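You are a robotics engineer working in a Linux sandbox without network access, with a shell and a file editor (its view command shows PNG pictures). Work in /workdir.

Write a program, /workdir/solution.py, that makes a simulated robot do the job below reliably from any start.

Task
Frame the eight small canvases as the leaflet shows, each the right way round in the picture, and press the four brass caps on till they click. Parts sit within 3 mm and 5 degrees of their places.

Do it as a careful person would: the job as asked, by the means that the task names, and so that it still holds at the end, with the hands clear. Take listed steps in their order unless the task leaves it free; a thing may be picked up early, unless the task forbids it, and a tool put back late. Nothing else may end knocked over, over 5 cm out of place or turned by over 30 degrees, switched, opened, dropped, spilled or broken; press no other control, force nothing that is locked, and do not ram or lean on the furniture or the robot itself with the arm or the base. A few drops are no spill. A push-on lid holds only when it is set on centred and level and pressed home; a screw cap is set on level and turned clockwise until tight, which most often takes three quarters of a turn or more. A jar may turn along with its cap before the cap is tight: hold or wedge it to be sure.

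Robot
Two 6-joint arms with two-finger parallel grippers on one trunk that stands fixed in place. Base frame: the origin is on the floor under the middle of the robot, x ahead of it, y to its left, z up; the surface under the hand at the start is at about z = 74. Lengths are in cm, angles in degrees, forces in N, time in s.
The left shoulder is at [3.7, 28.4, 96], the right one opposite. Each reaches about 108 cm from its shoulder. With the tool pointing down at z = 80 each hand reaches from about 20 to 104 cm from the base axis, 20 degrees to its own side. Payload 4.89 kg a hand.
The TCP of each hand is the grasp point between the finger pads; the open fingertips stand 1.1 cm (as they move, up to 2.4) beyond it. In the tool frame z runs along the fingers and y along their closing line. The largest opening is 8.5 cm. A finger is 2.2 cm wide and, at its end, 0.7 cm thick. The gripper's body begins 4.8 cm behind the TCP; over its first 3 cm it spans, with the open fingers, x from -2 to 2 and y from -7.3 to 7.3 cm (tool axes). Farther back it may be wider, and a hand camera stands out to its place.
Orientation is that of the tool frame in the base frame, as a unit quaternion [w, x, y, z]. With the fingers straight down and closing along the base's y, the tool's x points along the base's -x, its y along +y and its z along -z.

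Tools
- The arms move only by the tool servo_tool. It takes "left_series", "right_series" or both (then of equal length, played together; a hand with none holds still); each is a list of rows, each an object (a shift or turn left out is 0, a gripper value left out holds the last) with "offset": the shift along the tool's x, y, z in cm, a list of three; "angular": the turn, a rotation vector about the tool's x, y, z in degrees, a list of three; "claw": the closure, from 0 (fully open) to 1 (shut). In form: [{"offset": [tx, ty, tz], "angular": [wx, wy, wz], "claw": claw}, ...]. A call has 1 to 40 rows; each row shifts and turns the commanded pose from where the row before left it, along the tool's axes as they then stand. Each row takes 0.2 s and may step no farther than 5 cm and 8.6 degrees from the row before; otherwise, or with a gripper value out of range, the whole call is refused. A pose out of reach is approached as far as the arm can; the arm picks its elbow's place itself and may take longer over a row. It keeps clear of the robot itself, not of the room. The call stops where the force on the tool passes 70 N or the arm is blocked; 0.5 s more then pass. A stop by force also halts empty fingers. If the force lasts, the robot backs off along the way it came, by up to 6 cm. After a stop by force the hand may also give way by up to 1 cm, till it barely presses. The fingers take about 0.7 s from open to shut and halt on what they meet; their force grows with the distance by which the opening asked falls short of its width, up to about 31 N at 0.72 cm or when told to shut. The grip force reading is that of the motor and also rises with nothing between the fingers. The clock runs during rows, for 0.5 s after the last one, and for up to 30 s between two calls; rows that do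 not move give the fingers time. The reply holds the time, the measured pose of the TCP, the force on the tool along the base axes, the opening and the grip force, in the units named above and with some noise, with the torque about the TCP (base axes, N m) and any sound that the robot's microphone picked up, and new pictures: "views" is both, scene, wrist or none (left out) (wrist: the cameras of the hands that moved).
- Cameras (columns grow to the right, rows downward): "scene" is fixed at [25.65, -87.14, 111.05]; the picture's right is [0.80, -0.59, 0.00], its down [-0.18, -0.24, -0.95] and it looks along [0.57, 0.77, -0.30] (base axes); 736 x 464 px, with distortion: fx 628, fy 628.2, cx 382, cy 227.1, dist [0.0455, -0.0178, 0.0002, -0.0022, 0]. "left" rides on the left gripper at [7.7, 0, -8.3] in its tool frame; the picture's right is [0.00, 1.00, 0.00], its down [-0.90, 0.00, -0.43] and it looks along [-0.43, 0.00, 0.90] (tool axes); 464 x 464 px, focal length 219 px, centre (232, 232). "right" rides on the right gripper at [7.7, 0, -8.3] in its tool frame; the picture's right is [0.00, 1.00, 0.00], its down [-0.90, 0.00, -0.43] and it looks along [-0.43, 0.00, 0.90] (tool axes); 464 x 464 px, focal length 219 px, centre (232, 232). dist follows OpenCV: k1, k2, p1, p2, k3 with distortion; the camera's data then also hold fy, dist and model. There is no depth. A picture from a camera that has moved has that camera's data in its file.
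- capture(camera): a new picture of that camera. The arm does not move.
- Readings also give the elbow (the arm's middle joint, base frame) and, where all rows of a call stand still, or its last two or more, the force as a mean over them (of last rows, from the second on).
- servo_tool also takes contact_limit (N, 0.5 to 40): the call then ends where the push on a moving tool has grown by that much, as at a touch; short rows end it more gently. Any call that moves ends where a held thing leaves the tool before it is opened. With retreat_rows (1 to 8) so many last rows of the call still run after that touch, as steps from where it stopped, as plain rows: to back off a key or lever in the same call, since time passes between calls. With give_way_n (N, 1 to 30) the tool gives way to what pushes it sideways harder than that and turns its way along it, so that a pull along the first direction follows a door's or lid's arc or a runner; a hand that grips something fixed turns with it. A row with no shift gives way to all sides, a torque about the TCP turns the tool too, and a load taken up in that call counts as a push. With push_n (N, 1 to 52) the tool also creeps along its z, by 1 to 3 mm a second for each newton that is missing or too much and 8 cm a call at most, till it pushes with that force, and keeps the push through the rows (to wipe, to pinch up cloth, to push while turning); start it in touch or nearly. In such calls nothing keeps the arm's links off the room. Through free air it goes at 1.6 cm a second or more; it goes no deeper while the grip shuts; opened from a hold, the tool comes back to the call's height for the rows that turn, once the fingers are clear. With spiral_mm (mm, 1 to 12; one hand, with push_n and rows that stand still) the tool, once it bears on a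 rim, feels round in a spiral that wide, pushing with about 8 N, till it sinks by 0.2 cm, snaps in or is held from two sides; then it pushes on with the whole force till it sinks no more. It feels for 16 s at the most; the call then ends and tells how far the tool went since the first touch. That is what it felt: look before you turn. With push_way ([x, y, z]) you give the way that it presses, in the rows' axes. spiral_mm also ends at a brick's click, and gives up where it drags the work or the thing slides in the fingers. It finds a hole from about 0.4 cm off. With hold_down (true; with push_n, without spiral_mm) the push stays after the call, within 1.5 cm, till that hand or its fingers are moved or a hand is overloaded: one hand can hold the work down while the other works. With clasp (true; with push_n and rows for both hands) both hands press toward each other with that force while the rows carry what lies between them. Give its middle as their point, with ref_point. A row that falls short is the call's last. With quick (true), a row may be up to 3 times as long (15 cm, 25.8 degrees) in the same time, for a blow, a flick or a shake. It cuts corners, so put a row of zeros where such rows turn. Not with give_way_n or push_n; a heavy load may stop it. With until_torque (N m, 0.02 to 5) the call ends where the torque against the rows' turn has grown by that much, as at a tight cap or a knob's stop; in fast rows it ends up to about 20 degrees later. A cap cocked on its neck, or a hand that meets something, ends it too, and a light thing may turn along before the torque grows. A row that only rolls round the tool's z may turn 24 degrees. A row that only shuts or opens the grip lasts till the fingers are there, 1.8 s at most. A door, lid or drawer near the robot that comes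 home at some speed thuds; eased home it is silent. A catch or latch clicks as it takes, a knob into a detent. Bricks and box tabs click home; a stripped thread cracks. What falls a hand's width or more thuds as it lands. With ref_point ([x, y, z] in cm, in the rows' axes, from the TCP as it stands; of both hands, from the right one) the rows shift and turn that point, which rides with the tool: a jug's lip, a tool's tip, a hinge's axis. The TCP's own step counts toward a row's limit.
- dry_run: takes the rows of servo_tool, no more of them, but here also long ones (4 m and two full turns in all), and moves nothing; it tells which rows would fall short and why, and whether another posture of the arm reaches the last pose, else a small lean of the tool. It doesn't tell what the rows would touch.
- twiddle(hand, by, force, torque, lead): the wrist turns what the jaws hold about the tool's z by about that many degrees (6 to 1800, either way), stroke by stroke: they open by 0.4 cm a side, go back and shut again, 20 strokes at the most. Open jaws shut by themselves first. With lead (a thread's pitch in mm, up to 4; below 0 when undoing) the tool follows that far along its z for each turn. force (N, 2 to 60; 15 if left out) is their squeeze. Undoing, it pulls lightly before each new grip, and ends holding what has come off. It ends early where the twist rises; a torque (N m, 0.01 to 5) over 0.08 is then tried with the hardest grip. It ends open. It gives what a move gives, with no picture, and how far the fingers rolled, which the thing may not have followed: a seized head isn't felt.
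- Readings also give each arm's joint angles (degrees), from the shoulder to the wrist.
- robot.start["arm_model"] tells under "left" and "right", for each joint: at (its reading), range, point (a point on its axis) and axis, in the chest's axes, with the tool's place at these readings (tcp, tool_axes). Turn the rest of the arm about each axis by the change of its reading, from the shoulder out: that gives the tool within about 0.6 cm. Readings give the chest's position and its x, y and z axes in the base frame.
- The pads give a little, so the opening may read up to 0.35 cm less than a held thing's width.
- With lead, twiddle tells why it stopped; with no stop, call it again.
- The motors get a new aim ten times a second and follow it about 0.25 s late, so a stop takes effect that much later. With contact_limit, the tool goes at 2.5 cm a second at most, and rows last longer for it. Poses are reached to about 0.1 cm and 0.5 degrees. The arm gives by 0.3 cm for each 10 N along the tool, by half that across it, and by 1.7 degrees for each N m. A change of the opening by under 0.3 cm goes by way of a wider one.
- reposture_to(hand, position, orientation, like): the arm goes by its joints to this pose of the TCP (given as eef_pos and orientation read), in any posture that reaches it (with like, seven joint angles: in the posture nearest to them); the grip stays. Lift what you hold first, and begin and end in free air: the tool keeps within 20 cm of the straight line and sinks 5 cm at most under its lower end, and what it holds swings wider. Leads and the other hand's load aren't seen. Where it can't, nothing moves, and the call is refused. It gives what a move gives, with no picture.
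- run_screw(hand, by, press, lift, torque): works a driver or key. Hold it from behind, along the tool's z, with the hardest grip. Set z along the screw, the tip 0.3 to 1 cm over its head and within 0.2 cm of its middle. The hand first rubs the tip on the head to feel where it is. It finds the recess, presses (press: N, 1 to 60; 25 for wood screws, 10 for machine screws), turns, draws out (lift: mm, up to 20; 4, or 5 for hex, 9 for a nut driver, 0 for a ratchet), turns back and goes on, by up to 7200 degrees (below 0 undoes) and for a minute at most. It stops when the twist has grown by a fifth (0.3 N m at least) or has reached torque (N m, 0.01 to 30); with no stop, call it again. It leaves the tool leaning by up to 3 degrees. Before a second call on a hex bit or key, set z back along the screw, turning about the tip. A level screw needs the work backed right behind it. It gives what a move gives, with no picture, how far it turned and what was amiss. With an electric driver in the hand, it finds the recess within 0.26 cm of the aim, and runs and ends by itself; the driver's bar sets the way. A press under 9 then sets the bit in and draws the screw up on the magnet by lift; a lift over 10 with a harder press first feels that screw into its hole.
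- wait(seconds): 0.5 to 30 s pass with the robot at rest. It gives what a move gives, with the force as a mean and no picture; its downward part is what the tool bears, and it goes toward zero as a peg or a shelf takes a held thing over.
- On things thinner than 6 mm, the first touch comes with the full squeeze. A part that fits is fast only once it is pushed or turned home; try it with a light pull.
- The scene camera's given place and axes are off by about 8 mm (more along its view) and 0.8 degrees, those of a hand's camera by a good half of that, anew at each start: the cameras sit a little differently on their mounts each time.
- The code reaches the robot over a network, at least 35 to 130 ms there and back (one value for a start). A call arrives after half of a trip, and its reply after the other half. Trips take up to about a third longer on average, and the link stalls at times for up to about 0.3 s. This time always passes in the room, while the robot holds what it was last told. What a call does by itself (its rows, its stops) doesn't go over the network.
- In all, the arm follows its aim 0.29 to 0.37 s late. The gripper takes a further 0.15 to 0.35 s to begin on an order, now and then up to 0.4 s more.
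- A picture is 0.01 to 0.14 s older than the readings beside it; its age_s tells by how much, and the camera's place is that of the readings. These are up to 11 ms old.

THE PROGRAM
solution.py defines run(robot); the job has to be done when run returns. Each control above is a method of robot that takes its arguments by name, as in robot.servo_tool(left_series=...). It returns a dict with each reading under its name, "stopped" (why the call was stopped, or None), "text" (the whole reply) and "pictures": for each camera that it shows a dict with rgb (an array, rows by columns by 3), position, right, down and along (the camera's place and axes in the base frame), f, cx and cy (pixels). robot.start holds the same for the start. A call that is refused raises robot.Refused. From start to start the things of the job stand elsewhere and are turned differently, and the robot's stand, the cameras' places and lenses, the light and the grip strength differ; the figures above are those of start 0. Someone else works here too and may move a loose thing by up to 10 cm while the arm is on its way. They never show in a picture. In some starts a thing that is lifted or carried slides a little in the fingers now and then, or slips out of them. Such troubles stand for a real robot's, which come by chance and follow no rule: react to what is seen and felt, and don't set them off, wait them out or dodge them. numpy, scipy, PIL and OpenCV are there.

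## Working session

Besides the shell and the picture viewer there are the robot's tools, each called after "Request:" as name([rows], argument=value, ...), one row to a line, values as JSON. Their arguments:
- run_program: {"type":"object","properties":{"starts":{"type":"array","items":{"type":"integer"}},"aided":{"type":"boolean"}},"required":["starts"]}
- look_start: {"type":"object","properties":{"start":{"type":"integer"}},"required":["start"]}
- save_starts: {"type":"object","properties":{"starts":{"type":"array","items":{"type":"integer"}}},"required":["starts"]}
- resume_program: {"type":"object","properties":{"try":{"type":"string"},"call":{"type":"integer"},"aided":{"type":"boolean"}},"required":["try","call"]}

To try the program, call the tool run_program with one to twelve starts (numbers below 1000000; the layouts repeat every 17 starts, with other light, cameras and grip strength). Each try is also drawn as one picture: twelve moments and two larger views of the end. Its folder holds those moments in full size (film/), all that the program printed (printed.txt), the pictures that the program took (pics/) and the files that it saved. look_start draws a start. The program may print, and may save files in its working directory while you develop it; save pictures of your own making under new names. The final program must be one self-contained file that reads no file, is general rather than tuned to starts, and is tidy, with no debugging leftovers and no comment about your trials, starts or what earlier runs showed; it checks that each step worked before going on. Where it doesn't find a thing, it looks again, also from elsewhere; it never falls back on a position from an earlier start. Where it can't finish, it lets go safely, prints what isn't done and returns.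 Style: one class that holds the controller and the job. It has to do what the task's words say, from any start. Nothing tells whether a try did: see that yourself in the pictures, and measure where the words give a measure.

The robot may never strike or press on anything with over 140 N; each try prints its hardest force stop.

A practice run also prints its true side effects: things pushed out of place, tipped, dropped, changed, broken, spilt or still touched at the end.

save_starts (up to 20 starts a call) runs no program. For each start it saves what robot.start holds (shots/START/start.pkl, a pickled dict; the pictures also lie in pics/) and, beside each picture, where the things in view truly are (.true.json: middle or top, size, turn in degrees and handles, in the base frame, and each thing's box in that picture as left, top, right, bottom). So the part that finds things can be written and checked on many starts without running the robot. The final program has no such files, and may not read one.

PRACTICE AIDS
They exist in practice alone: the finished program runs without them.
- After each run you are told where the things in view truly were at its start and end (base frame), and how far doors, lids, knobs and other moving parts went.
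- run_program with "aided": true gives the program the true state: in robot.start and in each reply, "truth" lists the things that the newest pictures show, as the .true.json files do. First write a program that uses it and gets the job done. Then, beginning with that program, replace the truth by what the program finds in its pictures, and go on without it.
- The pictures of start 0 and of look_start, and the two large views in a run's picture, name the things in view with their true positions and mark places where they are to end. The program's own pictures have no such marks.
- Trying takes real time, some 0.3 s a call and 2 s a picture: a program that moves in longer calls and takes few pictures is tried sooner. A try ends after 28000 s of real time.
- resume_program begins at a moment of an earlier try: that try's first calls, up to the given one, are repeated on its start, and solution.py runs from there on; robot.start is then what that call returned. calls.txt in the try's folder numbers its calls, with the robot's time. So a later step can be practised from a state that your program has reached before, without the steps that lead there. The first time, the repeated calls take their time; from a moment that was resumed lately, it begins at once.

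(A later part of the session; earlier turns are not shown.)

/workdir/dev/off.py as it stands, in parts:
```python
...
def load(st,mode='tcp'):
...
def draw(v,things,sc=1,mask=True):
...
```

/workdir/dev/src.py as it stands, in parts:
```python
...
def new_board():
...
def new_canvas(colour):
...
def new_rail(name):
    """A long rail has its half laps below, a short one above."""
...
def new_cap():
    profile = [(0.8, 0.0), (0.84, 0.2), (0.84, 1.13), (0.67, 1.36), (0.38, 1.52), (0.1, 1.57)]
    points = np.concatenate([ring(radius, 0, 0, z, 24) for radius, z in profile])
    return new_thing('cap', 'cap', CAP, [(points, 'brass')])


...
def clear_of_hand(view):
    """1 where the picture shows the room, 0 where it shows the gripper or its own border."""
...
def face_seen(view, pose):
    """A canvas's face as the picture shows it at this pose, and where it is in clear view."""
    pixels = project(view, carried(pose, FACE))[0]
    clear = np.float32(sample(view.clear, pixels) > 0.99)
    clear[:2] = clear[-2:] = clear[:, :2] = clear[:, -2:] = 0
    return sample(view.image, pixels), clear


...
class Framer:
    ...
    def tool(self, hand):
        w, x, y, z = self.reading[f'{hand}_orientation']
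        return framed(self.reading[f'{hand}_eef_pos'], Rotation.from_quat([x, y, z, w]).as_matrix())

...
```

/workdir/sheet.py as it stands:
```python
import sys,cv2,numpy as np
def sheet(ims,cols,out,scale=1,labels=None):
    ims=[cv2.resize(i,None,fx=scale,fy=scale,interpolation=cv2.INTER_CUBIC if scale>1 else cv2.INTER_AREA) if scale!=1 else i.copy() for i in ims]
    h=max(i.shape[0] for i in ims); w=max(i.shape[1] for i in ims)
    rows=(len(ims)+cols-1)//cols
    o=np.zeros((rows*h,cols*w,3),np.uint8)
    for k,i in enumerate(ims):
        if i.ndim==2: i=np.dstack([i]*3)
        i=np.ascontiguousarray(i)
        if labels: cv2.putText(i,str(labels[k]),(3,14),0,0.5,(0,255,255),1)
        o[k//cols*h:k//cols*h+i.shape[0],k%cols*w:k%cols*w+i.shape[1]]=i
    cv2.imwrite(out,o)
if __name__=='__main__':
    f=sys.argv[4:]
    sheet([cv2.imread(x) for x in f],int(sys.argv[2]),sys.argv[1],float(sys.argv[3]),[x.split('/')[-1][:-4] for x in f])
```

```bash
            if not self.find(self.board, views):
                self.search(self.board, hand)
            if not any(self.calibrate(hand, row) for _ in range(2)):
                raise RuntimeError(f'the {hand} camera could not be calibrated')
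        self.table = table_outline(views)
        self.standing = standing_points(views)
        for part in self.parts:
            self.find(part, views)
E
cat > e_job.py <<'E'

    # ------------------------------------------------------------ planning

    def places(self, part):
        """The free places for a part, as poses on the board."""
        level = BOARD[2]
        if part.kind == 'canvas':
            free = [flat(*SLOTS[COLOURS.index(part.name)], level)]
        elif part.name == 'long rail':
            free = [flat(0, side * PINS[0][1], level) for side in (1, -1)]
        elif part.name == 'short rail':
            free = [flat(side * PINS[0][0], 0, level, 90) for side in (1, -1)]
        else:
            free = [flat(x, y, level + RAILS['long rail'][2]) for x, y in PINS]
        taken = [other.place for other in self.parts if other.name == part.name and other.place is not None]
        return [place for place in free if all(np.linalg.norm((place - t)[:2, 3]) > 1 for t in taken)]

    def holds(self, part, pose, cloud=None, placing=False):
        """For each hand and style, the cheapest grip that works on the part at a pose."""
        best = {}
        for hand, grip in product(SIDES, grips(part)):
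            tool = pose @ grip.tool
            cost = grip.cost / 2 + strain(self.arms[hand], tool)
            key = (hand, grip.style)
            if cost >= best.get(key, (np.inf,))[0] or (placing and grip.rolled):
                continue
            if cloud is not None:
                opening = grip.width + 0.5 if placing else grip.opening
                room = self.room_for(tool, grip.width, opening, cloud)
                cost += np.inf if room < 0.1 else 0.0 if placing else 3 * max(0.9 - room, 0)
            if cost < best.get(key, (np.inf,))[0]:
                best[key] = (cost, grip)
        return best

    def plan(self, part):
        """Chooses hand and grip, and a place on the board or else a spot for a new grip."""
        cloud = self.cloud(part)
        picks = self.holds(part, part.pose, cloud)
        if not picks:
            raise RuntimeError('no grip reaches it')
        settings = [(self.holds(part, self.board.pose @ place, cloud, True), place)
                    for place in self.places(part)]
        settings = [(options, place) for options, place in settings if options]
        if not settings:
            raise RuntimeError('its place is out of reach')
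        direct = [(picks[key][0] + options[key][0], key, place)
                  for options, place in settings for key in options if key in picks]
        cost, key, place = min(direct, key=lambda entry: entry[0], default=(np.inf, None, None))
        first = min(picks, key=lambda way: picks[way][0])
        options = min((options for options, _ in settings), key=lambda o: min(c for c, _ in o.values()))
        if cost > picks[first][0] + min(c for c, _ in options.values()) + 4.5:
            spot = self.stopover(part, first, options, cloud)
            if spot is not None:
                return SimpleNamespace(hand=first[0], grip=picks[first][1], place=None, spot=spot)
        if key is None:
            raise RuntimeError('no way to bring it to its place')
        return SimpleNamespace(hand=key[0], grip=picks[key][1], place=place, spot=None)

    def stopover(self, part, way, onward, cloud):
        """A free spot where a part held one way can be laid down and taken up another way."""
        hand, style = way
        seats = grips(part)
        arriving = [grip for grip in seats if grip.style == style]
        leaving = sorted(((cost + grip.cost / 2, side, grip) for (side, kept), (cost, _) in onward.items()
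                          for grip in seats if grip.style == kept), key=lambda entry: entry[0])[:12]
        ground = np.unique(np.round(cloud * (1, 1, 0)), axis=0)
        best, lowest = None, np.inf
        for x, y, yaw in product(range(66, 92, 3), range(-54, 58, 3),
                                 [0] if part.kind == 'cap' else range(0, 360, 30)):
            spot = flat(x, y, TABLE, yaw)
            cost = np.linalg.norm((spot - part.pose)[:2, 3]) / 40
            if cost >= lowest:
                continue
            room, margin = self.footing(part, spot, ground[(abs(ground[:, :2] - (x, y)) < 20).all(1)])
            if room < 2 or margin < 2:
                continue
            cost += max(4.5 - room, 0) + max(5 - margin, 0) / 2
            cost += min(strain(self.arms[hand], spot @ grip.tool) for grip in arriving)
            if cost < lowest:
                cost += min(rest + strain(self.arms[side], spot @ grip.tool) for rest, side, grip in leaving)
            if cost < lowest:
                best, lowest = spot, cost
        return best

    def board_station(self):
        """Where the board can slide to, past the loose parts, so that both arms reach it best."""
        ground = np.unique(np.round(self.cloud(self.board) * (2, 2, 0)) / 2, axis=0)
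        start = self.board.pose
        least = min(1.0, self.footing(self.board, start, ground)[0] - 0.2)

        def effort(pose):
            return sum(max(np.linalg.norm((carried(pose, (*point, 0)) - self.arms[hand].base)[:2]) - 89, 0) ** 2
                       for hand, points in (('left', SLOTS), ('right', PINS)) for point in points) / 30

        stations = []
        for dx, dy, turn in product(range(-16, 1), range(-10, 11), range(-24, 25, 4)):
            pose = flat(dx, dy) @ start @ flat(yaw=turn)
            margin = self.table_margin(carried(pose, slab(BOARD)))
            if margin > 2 or not (dx or dy or turn):
                cost = effort(pose) + max(6 - margin, 0) ** 2 / 4 + np.hypot(dx, dy) / 10 + abs(turn) / 20
                stations.append((cost + bool(dx or dy or turn), dx, dy, turn))
        for _, dx, dy, turn in sorted(stations):
            poses = (flat(s * dx, s * dy) @ start @ flat(yaw=s * turn) for s in np.linspace(1, 0.1, 10))
            if all(self.footing(self.board, pose, ground)[0] > least for pose in poses):
                return flat(dx, dy) @ start @ flat(yaw=turn)
        return start

    # ------------------------------------------------------------ handling

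    def draw_board_near(self):
        """Slides the board, held by one of its blocks, to where it is easy to work on."""
        for _ in range(3):
            station = self.board_station()
            if np.allclose(station, self.board.pose):
                return
            choices = []
            for hand, (x, y), yaw, lean in product(SIDES, SLOTS, (90, 270), (0, -12, 12)):
                seat = backed(pointing(x, y, BOARD[2] + 0.3 + abs(lean) / 50, yaw, lean), fingertip(BLOCK[0]))
                cost = sum(strain(self.arms[hand], pose @ seat) for pose in (self.board.pose, station))
                choices.append((cost + abs(x) / 3 + abs(lean) / 12 + (hand != self.working) / 2, hand, seat))
            _, hand, seat = min(choices, key=lambda choice: choice[0])
            if not (self.track_board(self.travel(hand, backed(self.board.pose @ seat, 9), BLOCK[0] + 1.4, True))
                    and self.track_board(self.move(hand, backed(self.board.pose @ seat, 2), look=True))):
                self.move(hand, backed(self.aim[hand], 6))
                self.search(self.board, hand)
                continue
            gripped = not self.go(hand, self.board.pose @ seat, 0.4, contact_limit=5)
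            if gripped:
                self.grip(hand, 0)
                gripped = abs(self.gap(hand) - BLOCK[0]) < 0.4
            if gripped:
                self.go(hand, station @ seat, 0.6, contact_limit=15)
                self.put(self.board, self.board.pose @ stepped(
                    step_between(self.board.pose, self.tool(hand) @ inverse(seat)) * (1, 1, 0, 0, 0, 1)))
            self.grip(hand, BLOCK[0] + 1.2)
            if not self.track_board(self.move(hand, backed(self.aim[hand], 11), look=True)):
                self.search(self.board, hand)
            if gripped:
                return

    def spot_again(self, part, view):
        """Finds a loose part in a new picture; True if it is still about where it was."""
        before = part.pose
        pose = self.check(part, before, [view])
        if pose is None:
            self.move(view.hand, backed(self.aim[view.hand], 6))
            self.search(part, view.hand)
            return False
        part.pose = pose @ flat(yaw=yaw_of(before) - yaw_of(pose)) if part.kind == 'cap' else pose
        return np.linalg.norm((pose - before)[:2, 3]) < 0.8

    def pick(self, part):
        """Takes up a part, looking at it twice on the way down, and returns the plan for it."""
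        for _ in range(5):
            plan = self.plan(part)
            hand, grip = plan.hand, plan.grip
            if not self.spot_again(part, self.travel(hand, backed(part.pose @ grip.tool, 9), grip.opening, True)):
                continue
            view = self.move(hand, backed(part.pose @ grip.tool, part.size[2] + 0.6), look=True)
            if self.spot_again(part, view):
                break
        else:
            raise RuntimeError('it keeps moving')
        if part.kind == 'canvas':
            face, clear = face_seen(view, part.pose)
            part.face = np.where(clear[..., None] > 0, face, part.face)
        tool = part.pose @ grip.tool
        self.move(hand, backed(tool, part.size[2]))
        if self.go(hand, tool, 0.4, contact_limit=5):
            raise RuntimeError('the fingers met something')
        self.grip(hand, 0)
        if abs(self.gap(hand) - grip.width) > 0.35:
            raise RuntimeError('the fingers did not close on it')
        error = step_between(tool, self.tool(hand)) * (1, 0, 1, 0, 1, 0)
        seat = inverse(grip.tool @ stepped(error))
        self.held = SimpleNamespace(part=part, seat=seat, width=grip.width, hand=hand)
        return plan

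    def carry(self, goal):
        """Lifts the held part clear of the pins and brings it over a pose; returns that pose.

        A rail or a cap is turned whichever way suits the arm.
        """
        held, arm = self.held, self.arms[self.held.hand]
        cloud = self.cloud(held.part)
        turns = {'canvas': [0], 'rail': [0, 180], 'cap': range(0, 360, 5)}[held.part.kind]

        def cost(pose):
            tool = pose @ inverse(held.seat)
            return (min(strain(arm, tool), 50 - posture(arm, tool)[0])
                    + 30 * max(0.2 - self.room_for(tool, held.width, held.width + 0.5, cloud), 0))

        goal = min((goal @ flat(yaw=turn) for turn in turns), key=cost)
        height = TABLE + PIN_TOP + (1.5 if held.part.kind == 'cap' else 0.8)
        self.move(held.hand, raised(self.aim[held.hand], max(height - held.part.pose[2, 3], 0)), pace=1.5)
        self.travel(held.hand, raised(goal, height - goal[2, 3]) @ inverse(held.seat))
        return goal

    def gauge(self, view):
        """Measures how the held part sits in the fingers, in which it may have slid."""
        held = self.held
        part, start = held.part, view.tool @ held.seat
        across = abs(held.seat[1, :3])
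        slack = np.r_[np.where(across > 0.5, 0.05, 0.5), np.where(across > 0.5, 5.0, 0.3)]
        if part.kind == 'canvas':
            fit = fit_face(part, start, view, slack)
        else:
            fit = fit_outline(part, start, [view], self.others(part), slack * (1, 1, 0.1, 1, 1, 1), (8, 5, 3, 2, 2))
        if fit.support > 0.6:
            held.seat = inverse(view.tool) @ fit.pose
            part.pose = fit.pose
        return fit.support > 0.6

    def let_go(self, look=False):
        held, self.held = self.held, None
        self.grip(held.hand, min(held.width + 0.6, OPEN))
        self.move(held.hand, backed(self.aim[held.hand], 2.5), pace=1.2)
        return self.move(held.hand, backed(self.aim[held.hand], 8), look=look)

    def lay_down(self, spot):
        held = self.held
        spot = self.carry(spot)
        self.gauge(self.move(held.hand, raised(spot, 1.5) @ inverse(held.seat), look=True))
        self.move(held.hand, raised(spot, 1.0) @ inverse(held.seat))
        self.go(held.hand, raised(spot, -0.6) @ inverse(held.seat), 0.15, contact_limit=2.5)
        self.let_go()
        held.part.pose = spot

    def fit(self, place):
        """Brings the held part over its place, lines it up by sight and lowers it home by feel."""
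        held = self.held
        hand, part = held.hand, held.part
        goal = self.carry(self.board.pose @ place)
        place = inverse(self.board.pose) @ goal
        entry = {'canvas': BLOCK[2], 'long rail': PIN_TOP - BOARD[2], 'short rail': PIN_TOP - BOARD[2] - 1.2,
                 'cap': PIN_TOP - place[2, 3]}[part.name if part.kind == 'rail' else part.kind]

        def tool_at(height, aside=np.eye(4)):
            return raised(self.board.pose @ place @ aside, height) @ inverse(held.seat)

        for attempt in range(10):
            view = self.move(hand, tool_at(entry + 0.7), look=True)
            self.gauge(view)
            if not self.track_board(view):
                raise RuntimeError('the board is not where it was')
            radius, angle = 0.05 * np.sqrt(max(attempt - 1, 0)), 2.4 * attempt
            aside = flat(radius * np.cos(angle), radius * np.sin(angle))
            self.settle(hand, tool_at(entry + 0.35, aside))
            if part.kind == 'cap':
                home = self.press(tool_at(0, aside))
            else:
                home = not self.go(hand, tool_at(entry - 0.6, aside), 0.08, contact_limit=1.2)
                if home:
                    self.go(hand, tool_at(-0.35, aside), 0.2, contact_limit=5)
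                    home = part.pose[2, 3] - goal[2, 3] < 0.25
            if home:
                part.place = inverse(self.board.pose) @ part.pose
                part.place = place
                view = self.let_go(look=True)
                self.track_board(view)
                return
        raise RuntimeError('it would not go home')

    def press(self, home):
        hand = self.held.hand
        self.go(hand, raised(home, -0.3), 0.08, contact_limit=3)
        self.go(hand, raised(home, -1.3), 0.1, contact_limit=30)
        return 'click' in self.reading['text']

    def recover(self):
        hand = self.working
        if self.held:
            raise RuntimeError('still holding')
        if hand and self.aim[hand][2, 3] < TABLE + 11:
            self.grip(hand, max(self.gap(hand), 1) + 0.8)
            self.move(hand, backed(self.aim[hand], 8))

    def mount_part(self, part):
        for _ in range(6):
            try:
                if part.pose is None:
                    self.search(part, self.working)
                plan = self.pick(part)
                if plan.spot is not None:
                    self.lay_down(plan.spot)
                    continue
                self.fit(plan.place)
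                return True
            except RuntimeError as trouble:
                print(f'{part.name}: {trouble}')
                self.recover()
        return False

    def work(self):
        self.take_stock()
        self.board.pose = self.board.pose @ flat(yaw=0 if self.board.pose[0, 1] > 0 else 180)
        self.draw_board_near()
        for part in self.parts:
            if not self.mount_part(part):
                break
        self.park(self.working)


def run(robot):
    Framer(robot).work()
E
python - <<'E'
s=open('/workdir/dev/c_vis.py').read()
s=s.replace("    return [(flat(*grid[peak], yaws[turn[peak]]), best[peak]) for peak in peaks]","    return [flat(*grid[peak], yaws[turn[peak]]) for peak in peaks]")
open('/workdir/dev/c_vis.py','w').write(s)
E
sh mk.sh
cat > dbg.py <<'E'
"""dev wrapper: logs what the Framer does"""
import os; os.environ['OMP_NUM_THREADS']='1'; os.environ['OPENBLAS_NUM_THREADS']='1'
import sys,pickle,time,traceback,copy
import src
from src import *
def P(T):
    if T is None: return 'None'
    return '(%.2f %.2f %.2f y%.2f t%.1f)'%(*T[:3,3],yaw_of(T),tilt_of(T))
def V(v): return '['+' '.join('%.2f'%x for x in v)+']'
class Dbg(Framer):
    def __init__(s,robot):
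        s.f=open('log.txt','w',buffering=1); s.n=0; s.nv=0; s.views=[]; s.depth=0; s.t0=time.time()
        super().__init__(robot)
        me=s
        for name in('fit_outline','fit_face'):
            def mk(fn,name):
                def w(thing,start,*a,**k):
                    r=fn(thing,start,*a,**k)
                    if me.loud: me.log('   ',name[4:],thing.name,'sup %.2f'%r.support,'n',getattr(r,'seen',''),'d',V(step_between(start,r.pose)))
                    return r
                return w
            setattr(src,name,mk(getattr(src,'_'+name,None) or getattr(src,name),name)); setattr(src,'_'+name,globals()[name])
        s.loud=False
    def log(s,*a): print('%4.0f #%d'%(s.reading['t'],s.n),*a,file=s.f)
    def truth(s,part):
        T=[t for t in s.reading.get('truth') or [] if t['name'].split()[0]==part.name.split()[0] or (part.name=='cap' and 'cap' in t['name']) or (part.name=='board' and 'board' in t['name'])]
        if not T or part.pose is None: return ''
        t=min(T,key=lambda t:np.hypot(*(np.array(t['centre'][:2])-part.pose[:2,3]))); return 'TRUE %s z%.1f y%s t%s'%(t['centre'][:2],t['foot_top_z'][0],t['yaw'],t['tilt'])
    def servo(s,hand,poses,gap=None,still=0,**k):
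        s.n+=(len(poses)+still+39)//40
        try: return super().servo(hand,poses,gap,still,**k)
        finally:
            L=s.reading
            extra=[l[:150] for l in L['text'].split('\n') if l and not l.startswith(('t:','left_','right_','chest','left joints','right joints','truth'))]
            err=step_between(poses[-1],s.tool(hand)) if poses else np.zeros(6)
            if 'contact_limit' in k or 'push_n' in k or extra or abs(err[:3]).max()>.5 or gap==0 or abs(err[3:]).max()>1:
                s.log('  servo',{a:b for a,b in k.items() if a!='views'},'left %.2f'%(s.tool(hand)[2,3]-poses[-1][2,3]) if poses else '','err',V(err),'F',L.get(hand+'_mean force',L[hand+'_wrist_force']),'T',L[hand+'_torque'],'gap',s.gap(hand),[e.replace('the force on the tool changed by as much as was asked','TOUCH')[:60 if 'as much as' in e else 150] for e in extra])
    def view(s,hand,pic):
        v=super().view(hand,pic); v.id=s.nv; s.nv+=1
        d={k:x for k,x in vars(v).items() if k not in('image','clear')}; d.update(rgb=np.array(pic['rgb']),white=s.white[hand],call=s.n,truth=s.reading.get('truth'),things=[(t.name,t.pose,t.place) for t in [s.board]+s.parts],held=s.held and (s.parts.index(s.held.part) if False else [i for i,p in enumerate(s.parts) if p is s.held.part][0],s.held.seat,getattr(s.held.part,'face',None)))
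        os.makedirs('views',exist_ok=True); pickle.dump(d,open('views/%03d.pkl'%v.id,'wb'))
        if s.loud: s.log('  view',v.id)
        return v
    def state(s): return {k:v for k,v in vars(s).items() if k in('mount','white','working','held','table','standing','board','parts','aim','arms')}
    def calibrate(s,h,v):
        r=super().calibrate(h,v); s.log('calib',h,r,V(step_between(np.eye(4),s.mount[h])),P(s.board.pose),s.truth(s.board)); return r
    def take_stock(s):
        super().take_stock(); s.log('stock; standing',len(s.standing),'missing',[p.name for p in s.parts if p.pose is None]); s.loud=True
        pickle.dump(s.state(),open('stock.pkl','wb'))
    def board_station(s):
        r=super().board_station(); s.log('station',P(s.board.pose),'->',P(r)); return r
    def plan(s,part):
        t=time.time(); r=super().plan(part); s.log('plan',part.name,P(part.pose),r.hand,r.grip.style,'place',P(r.place),'spot',P(r.spot),'%.1fs'%(time.time()-t)); return r
    def search(s,t,*a):
        s.log('SEARCH',t.name,P(t.pose),s.truth(t)); r=super().search(t,*a); s.log('found',t.name,P(t.pose),s.truth(t)); return r
    def let_go(s,*a,**k):
        p=s.held.part; s.log('let go',P(inverse(s.board.pose)@p.pose)); r=super().let_go(*a,**k); s.log('released',p.name,P(p.pose),s.truth(p),'board',P(s.board.pose)); return r
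    def recover(s,*a):
        s.log('RECOVER',repr(sys.exc_info()[1])); return super().recover(*a)
    def mount_part(s,part):
        s.log('=====',part.name); pickle.dump(s.state(),open('state_%d.pkl'%s.n,'wb')); return super().mount_part(part)
def run(robot):
    d=Dbg(robot)
    try: d.work()
    except Exception: d.log(traceback.format_exc()); print(traceback.format_exc()[-600:])
    d.log('END real %.0fs'%(time.time()-d.t0))
E
cat > /workdir/solution.py <<'E'
import sys; sys.path.insert(0,'/workdir/dev')
from dbg import run
E
python - <<'E'
from off import *
S=pickle.load(open('/workdir/shots/0/start.pkl','rb')); print([k for k in S])
for h in SIDES:
    a=arm_measures(S,h); print(a)
    print(posture(a,pointing(*S[h+'_eef_pos'])),posture(a,pointing(*S[h+'_eef_pos'],40)),posture(a,pointing(85.6,-25,85)))
p=path(a,pointing(80,-20,85,150,-20),pointing(70,-10,85,-150,10)); print(len(p),[round(posture(a,x)[2]) for x in p[::4]],abs(p[-1]-pointing(70,-10,85,-150,10)).max())
import base; print(abs(base.down(30,20)-pointing(0,0,0,30,20)[:3,:3]).max())
print([(g.style,(g.tool@flat(z=2.43))[:3,3].round(1).tolist()) for g in grips(new_rail('long rail'))[:12]])
E
```

```text
['stopped', 'text', 't', 'left_eef_pos', 'left_orientation', 'left_wrist_force', 'left_torque', 'left_finger_gap', 'left_grip_force', 'left_joint angles', 'left_elbow', 'right_eef_pos', 'right_orientation', 'right_wrist_force', 'right_torque', 'right_finger_gap', 'right_grip_force', 'right_joint angles', 'right_elbow', 'chest position', 'chest axes', 'pictures', 'arm_model']
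namespace(base=array([ 6.01, 42.  , 96.  ]), side=np.float64(-13.406843999999998), span=np.float64(81.70315738509794), link=np.float64(10.007514000000004), tool=np.float64(24.199999999996596))
(np.float64(27.87539521139317), np.float64(-9.67301433254154), np.float64(9.67301433254154)) (np.float64(27.875395211393162), np.float64(-9.673014332541543), np.float64(49.67301433254154)) (np.float64(-12.388746015961516), np.float64(-32.68703327183525), np.float64(32.68703327183524))
namespace(base=array([  6.01, -42.  ,  96.  ]), side=np.float64(13.397435999999999), span=np.float64(81.7074012380445), link=np.float64(10.002654000000009), tool=np.float64(24.209999999996587))
(np.float64(20.348623030436393), np.float64(3.365358886884083), np.float64(-3.3653588868840827)) (np.float64(20.3486230304364), np.float64(3.36535888688408), np.float64(36.634641113115926)) (np.float64(10.204200271336603), np.float64(2.5818881331931305), np.float64(-2.58188813319313))
42 [133, 102, 73, 45, 18, -11, -40, -70, -101, -131, -160] 1.1102230246251565e-16
2.220446049250313e-16
[((0, -42, 0), [0.0, 0.0, 1.0]), ((0, -36, 0), [0.0, 0.0, 1.0]), ((0, -30, 0), [-1.5, 0.0, 0.9]), ((0, -24, 0), [-2.8, 0.0, 0.8]), ((0, -18, 0), [-3.8, 0.0, 0.8]), ((0, -12, 0), [-4.4, 0.0, 0.7]), ((0, -6, 0), [-4.9, 0.0, 0.7]), ((0, 0, 0), [-5.2, 0.0, 0.6]), ((0, 6, 0), [-5.3, 0.0, 0.7]), ((0, 12, 0), [-5.2, 0.0, 0.7]), ((0, 18, 0), [-5.1, 0.0, 0.8]), ((0, 24, 0), [-4.9, 0.0, 0.8])]
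```

Request:
run_program(starts=[0], aided=true)

```text
start 0: the program ran to its end; ended at 306 s after 147 calls; force stops 0; side effects: purple canvas is still touched; picture: runs/010_start0/film.png
truly, at the start (base frame, cm): backing board middle [81.3, -1.7, 76.2], turned -88.0 degrees; blue mini canvas middle [76.7, 50.5, 74.8], turned -102.0 degrees; yellow mini canvas middle [70.0, 21.1, 74.8], turned -154.0 degrees; orange mini canvas middle [92.0, 33.7, 74.8], turned 83.0 degrees; purple mini canvas middle [82.1, 18.7, 74.8], turned 86.0 degrees; teal mini canvas middle [93.6, 23.0, 74.8], turned -74.0 degrees; green mini canvas middle [66.3, 50.7, 74.8], turned -116.0 degrees; brown mini canvas middle [77.9, 41.0, 74.8], turned -63.0 degrees; red mini canvas middle [81.2, 30.7, 74.8], turned -99.0 degrees; long frame rail middle [82.0, -22.1, 75.2], turned 2.0 degrees; long frame rail middle [80.8, -28.0, 75.2], turned -1.0 degrees; short frame rail middle [77.5, -35.0, 75.2], turned -5.0 degrees; short frame rail middle [73.4, -46.7, 75.2], turned -141.0 degrees; corner cap middle [92.7, -31.9, 74.8], turned -74.0 degrees; corner cap middle [88.1, -42.2, 74.8], turned -53.0 degrees; corner cap middle [109.0, -34.3, 74.8], turned 73.0 degrees
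truly, at the end (base frame, cm): backing board middle [77.7, -1.5, 76.2], turned -90.0 degrees; blue mini canvas middle [76.7, 50.5, 74.8], turned -102.0 degrees; yellow mini canvas middle [70.0, 21.1, 74.8], turned -154.0 degrees; orange mini canvas middle [92.0, 33.7, 74.8], turned 83.0 degrees; purple mini canvas middle [82.2, -11.1, 76.3], turned -91.0 degrees; teal mini canvas middle [93.6, 23.0, 74.8], turned -74.0 degrees; green mini canvas middle [66.3, 50.7, 74.8], turned -116.0 degrees; brown mini canvas middle [77.9, 41.0, 74.8], turned -63.0 degrees; red mini canvas middle [81.2, 30.7, 74.8], turned -99.0 degrees; long frame rail middle [82.0, -22.1, 75.2], turned 2.0 degrees; long frame rail middle [80.8, -28.0, 75.2], turned -1.0 degrees; short frame rail middle [77.5, -35.0, 75.2], turned -5.0 degrees; short frame rail middle [73.4, -46.7, 75.2], turned -141.0 degrees; corner cap middle [92.7, -31.9, 74.8], turned -74.0 degrees; corner cap middle [88.1, -42.2, 74.8], turned -53.0 degrees; corner cap middle [109.0, -34.3, 74.8], turned 73.0 degrees
purple: it would not go home
(s.state(),open('state_%d.pkl'%s.n,'wb')); return super().mount_part(part)
                                                                                           ~~~~~~~~~~~~~~~~~~^^^^^^
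  File "/workdir/dev/src.py", line 1216, in mount_part
    self.recover()
    ~~~~~~~~~~~~^^
  File "/workdir/dev/dbg.py", line 59, in recover
    s.log('RECOVER',repr(sys.exc_info()[1])); return super().recover(*a)
                                                     ~~~~~~~~~~~~~~~^^^^
  File "/workdir/dev/src.py", line 1198, in recover
    raise RuntimeError('still holding')
RuntimeError: still holding
```

```bash
cd /workdir && wc runs/010_start0/log.txt; head -60 runs/010_start0/log.txt | cut -c1-200; tail -3 runs/010_start0/log.txt
```

```text
  127  2229 12359 runs/010_start0/log.txt
  14 #7 SEARCH board None 
  75 #30 found board (81.48 -1.71 74.00 y91.67 t0.0) TRUE [81.3, -1.7] z74.0 y-88.0 t0
  99 #37 calib left True [-0.32 0.43 0.56 -0.25 0.62 0.35] (81.32 -1.66 74.00 y91.86 t0.0) TRUE [81.3, -1.7] z74.0 y-88.0 t0
 134 #50 calib right True [-0.03 0.05 0.08 0.30 0.16 -0.04] (81.34 -1.67 74.00 y91.74 t0.0) TRUE [81.3, -1.7] z74.0 y-88.0 t0
 134 #50 stock; standing 125 missing []
 134 #50 station (81.34 -1.67 74.00 y-88.26 t0.0) -> (78.34 -1.67 74.00 y-88.26 t0.0)
 166 #51   view 42
 166 #51     outline board sup 1.00 n 452 d [0.01 0.02 0.00 -0.00 -0.00 0.00]
 168 #52   view 43
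 168 #52     outline board sup 0.98 n 235 d [0.00 -0.03 0.00 -0.00 -0.00 -0.00]
 169 #53   servo {'contact_limit': 5} left 0.05 err [-0.13 0.07 -0.05 -0.12 0.11 0.03] F [0.7, 0.4, -0.5] T [0.01, -0.01, 0.02] gap 4.7 []
 171 #54   servo {}  err [0.00 0.00 0.00 0.00 0.00 0.00] F [-0.29, -1.79, 0.22] T [-0.15, 0.35, 0.04] gap 3.35 []
 174 #55   servo {'contact_limit': 15} left 0.02 err [-0.08 0.06 -0.02 -0.12 0.11 0.14] F [-1.3, -2.5, -0.3] T [-0.03, 0.0, -0.12] gap 3.35 []
 178 #57   view 44
 178 #57     outline board sup 1.00 n 468 d [-0.00 -0.07 -0.00 -0.00 -0.00 -0.18]
 178 #57 ===== purple
 178 #57 plan purple (82.10 18.69 74.00 y86.02 t0.0) left (270, -12, 0) place (9.60 4.45 1.06 y0.00 t0.0) spot None 0.5s
 185 #59   view 45
 185 #59     outline purple sup 0.98 n 124 d [0.04 -0.00 -0.00 0.00 -0.00 0.05]
 185 #59     face purple sup 0.90 n  d [-0.02 0.03 -0.00 0.00 -0.00 0.04]
 187 #60   view 46
 187 #60     outline purple sup 0.11 n 124 d [0.93 -0.37 0.00 0.00 -0.00 20.17]
 187 #60     face purple sup 0.17 n  d [0.03 0.06 -0.00 0.00 -0.00 -0.15]
 188 #61 SEARCH purple (82.11 18.73 74.00 y86.07 t0.0) TRUE [79.6, 24.1] z74.0 y106.0 t0
 190 #62   view 47
 192 #63   view 48
 192 #63     outline purple sup 0.83 n 259 d [-0.16 0.03 -0.00 -0.00 0.00 -4.15]
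 192 #63     face purple sup 0.89 n  d [-0.01 0.04 -0.00 0.00 -0.00 0.06]
 192 #63 found purple (79.63 24.07 74.00 y105.85 t0.0) TRUE [79.6, 24.1] z74.0 y106.0 t0
 192 #63 plan purple (79.63 24.07 74.00 y105.85 t0.0) left (270, -12, 0) place (9.60 4.45 1.06 y0.00 t0.0) spot None 0.4s
 195 #64   view 49
 195 #64     outline purple sup 1.00 n 120 d [-0.01 -0.00 -0.00 -0.00 -0.00 0.25]
 195 #64     face purple sup 0.89 n  d [-0.02 0.03 -0.00 0.00 -0.00 0.05]
 197 #65   view 50
 197 #65     outline purple sup 0.91 n 138 d [0.02 -0.03 -0.00 0.00 -0.00 0.01]
 197 #65     face purple sup 0.85 n  d [-0.00 0.04 -0.00 0.00 -0.00 0.08]
 199 #67   servo {'contact_limit': 5} left 0.12 err [-0.11 0.10 -0.15 -0.07 -0.18 0.15] F [-0.4, -0.1, -0.1] T [0.03, 0.02, 0.03] gap 6.72 []
 202 #68   servo {}  err [0.00 0.00 0.00 0.00 0.00 0.00] F [-0.01, 0.04, 0.08] T [0.0, -0.03, -0.02] gap 5.14 []
 210 #71   view 51
 210 #71     face purple sup 0.74 n  d [0.04 -0.17 -0.24 -3.42 0.11 0.39]
 210 #71     outline board sup 0.98 n 94 d [0.02 0.02 -0.00 0.00 -0.00 0.03]
 220 #79   servo {'contact_limit': 1.2} left 0.50 err [0.12 0.01 -0.48 -0.30 0.16 0.12] F [-0.3, -0.5, 0.0] T [-0.03, 0.01, 0.05] gap 5.14 ['stopped in row 8 (left hand): TOUCH; the commanded pose now
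 222 #80   view 52
 222 #80     face purple sup 0.68 n  d [-0.00 0.42 0.31 10.27 -0.09 0.62]
 222 #80     outline board sup 1.00 n 105 d [0.01 -0.01 0.00 0.00 -0.00 -0.00]
 225 #82   servo {'contact_limit': 1.2} left 0.72 err [0.13 -0.00 -0.71 0.10 0.07 0.14] F [0.1, 0.5, 1.1] T [0.01, -0.05, 0.04] gap 5.14 ['stopped in row 6 (left hand): TOUCH; the commanded pose now '
 226 #83   view 53
 226 #83     face purple sup 0.79 n  d [-0.01 -0.06 0.23 -4.75 0.06 -0.00]
 226 #83     outline board sup 0.94 n 101 d [-0.00 -0.01 -0.00 0.00 -0.00 0.00]
 236 #91   servo {'contact_limit': 1.2} left 0.64 err [0.16 0.00 -0.63 0.05 0.26 0.13] F [-0.2, 0.6, 0.3] T [0.0, -0.05, 0.01] gap 5.14 ['stopped in row 7 (left hand): TOUCH; the commanded pose now ']
 238 #92   view 54
 238 #92     face purple sup 0.76 n  d [0.01 -0.28 -0.38 -4.37 0.14 -0.00]
 238 #92     outline board sup 0.96 n 95 d [0.02 -0.00 0.00 0.00 -0.00 0.01]
 250 #100   servo {'contact_limit': 1.2} left 0.57 err [0.16 0.02 -0.55 -0.09 0.04 -0.22] F [0.2, -0.2, 0.1] T [0.0, -0.01, 0.01] gap 5.14 ['stopped in row 7 (left hand): TOUCH; the commanded pose now
 251 #101   view 55
 251 #101     face purple sup 0.63 n  d [0.01 0.57 -0.01 15.46 -0.28 0.45]
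 251 #101     outline board sup 1.00 n 98 d [0.01 0.00 0.00 0.00 -0.00 -0.01]
 253 #102   servo {} left 0.03 err [-0.20 -0.08 -0.03 0.09 4.01 -0.17] F [0.4, 0.2, -0.3] T [0.01, 0.02, 0.03] gap 5.14 ['left hand out of reach, approached as far as the arm can: row 2 (row 2: joint 
 254 #103   servo {} left 0.06 err [-0.24 -0.13 -0.05 0.09 4.01 -0.17] F [-0.3, -0.8, -0.1] T [0.0, -0.04, 0.01] gap 5.14 ['left hand out of reach, approached as far as the arm can: row 1 (row 1: join
 255 #104   servo {} left 0.05 err [-0.31 -0.20 -0.04 -0.02 3.32 0.41] F [-1.3, -0.2, 0.7] T [0.01, 0.02, 0.02] gap 5.14 ['left hand out of reach, approached as far as the arm can: row 1 (row 1: joint
RuntimeError: still holding

 306 #147 END real 384s
```

```bash
cd /workdir/dev && wc -l src.py [a-e]_*.py && cat >> off.py <<'E'
def rview(run,i):
    import glob
    d=pickle.load(open(glob.glob(f'/workdir/runs/{run}*/views/{i:03d}.pkl')[0],'rb')); v=SimpleNamespace(**d)
    v.image=np.float32(v.rgb/v.white); v.clear=clear_of_hand(v); v.objs=[]; v.hp=None
    for k,(n,p,pl) in enumerate(v.things):
        o=new_board() if n=='board' else new_cap() if n=='cap' else new_rail(n) if 'rail' in n else new_canvas(n)
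        o.pose=p; o.place=pl
        if v.held and v.held[0]==k-1:
            v.hp=o; o.pose=v.tool@v.held[1]
            if v.held[2] is not None: o.face=v.held[2]
        if p is not None: v.objs.append(o)
    return v
def u8(im): return np.clip(im[...,::-1]*215,0,255).astype(np.uint8)
E
cat > show.py <<'E'
from off import *
run=sys.argv[1]; ids=[int(x) for x in sys.argv[2].split(',')]; sc=float(sys.argv[3]) if len(sys.argv)>3 else 1
vs=[rview(run,i) for i in ids]
sheet([draw(v,v.objs,1,False) for v in vs],min(len(vs),int(4/sc)),'/workdir/v/a.png',sc,ids)
E
python - <<'E'
from off import *
ims=[]
for i in(50,51,52):
    v=rview('010',i); ims.append(draw(v,v.objs))
v=rview('010',51); f,c=face_seen(v,v.hp.pose)
ims.append(cv2.resize(np.hstack([u8(v.hp.face),u8(f*c[...,None])]),None,fx=4.5,fy=4.5))
sheet(ims,4,'/workdir/v/a.png')
E
```

```text
  1230 src.py
    82 a_head.py
   278 b_geo.py
   283 c_vis.py
   282 d_ctl.py
   305 e_job.py
  2460 total
```

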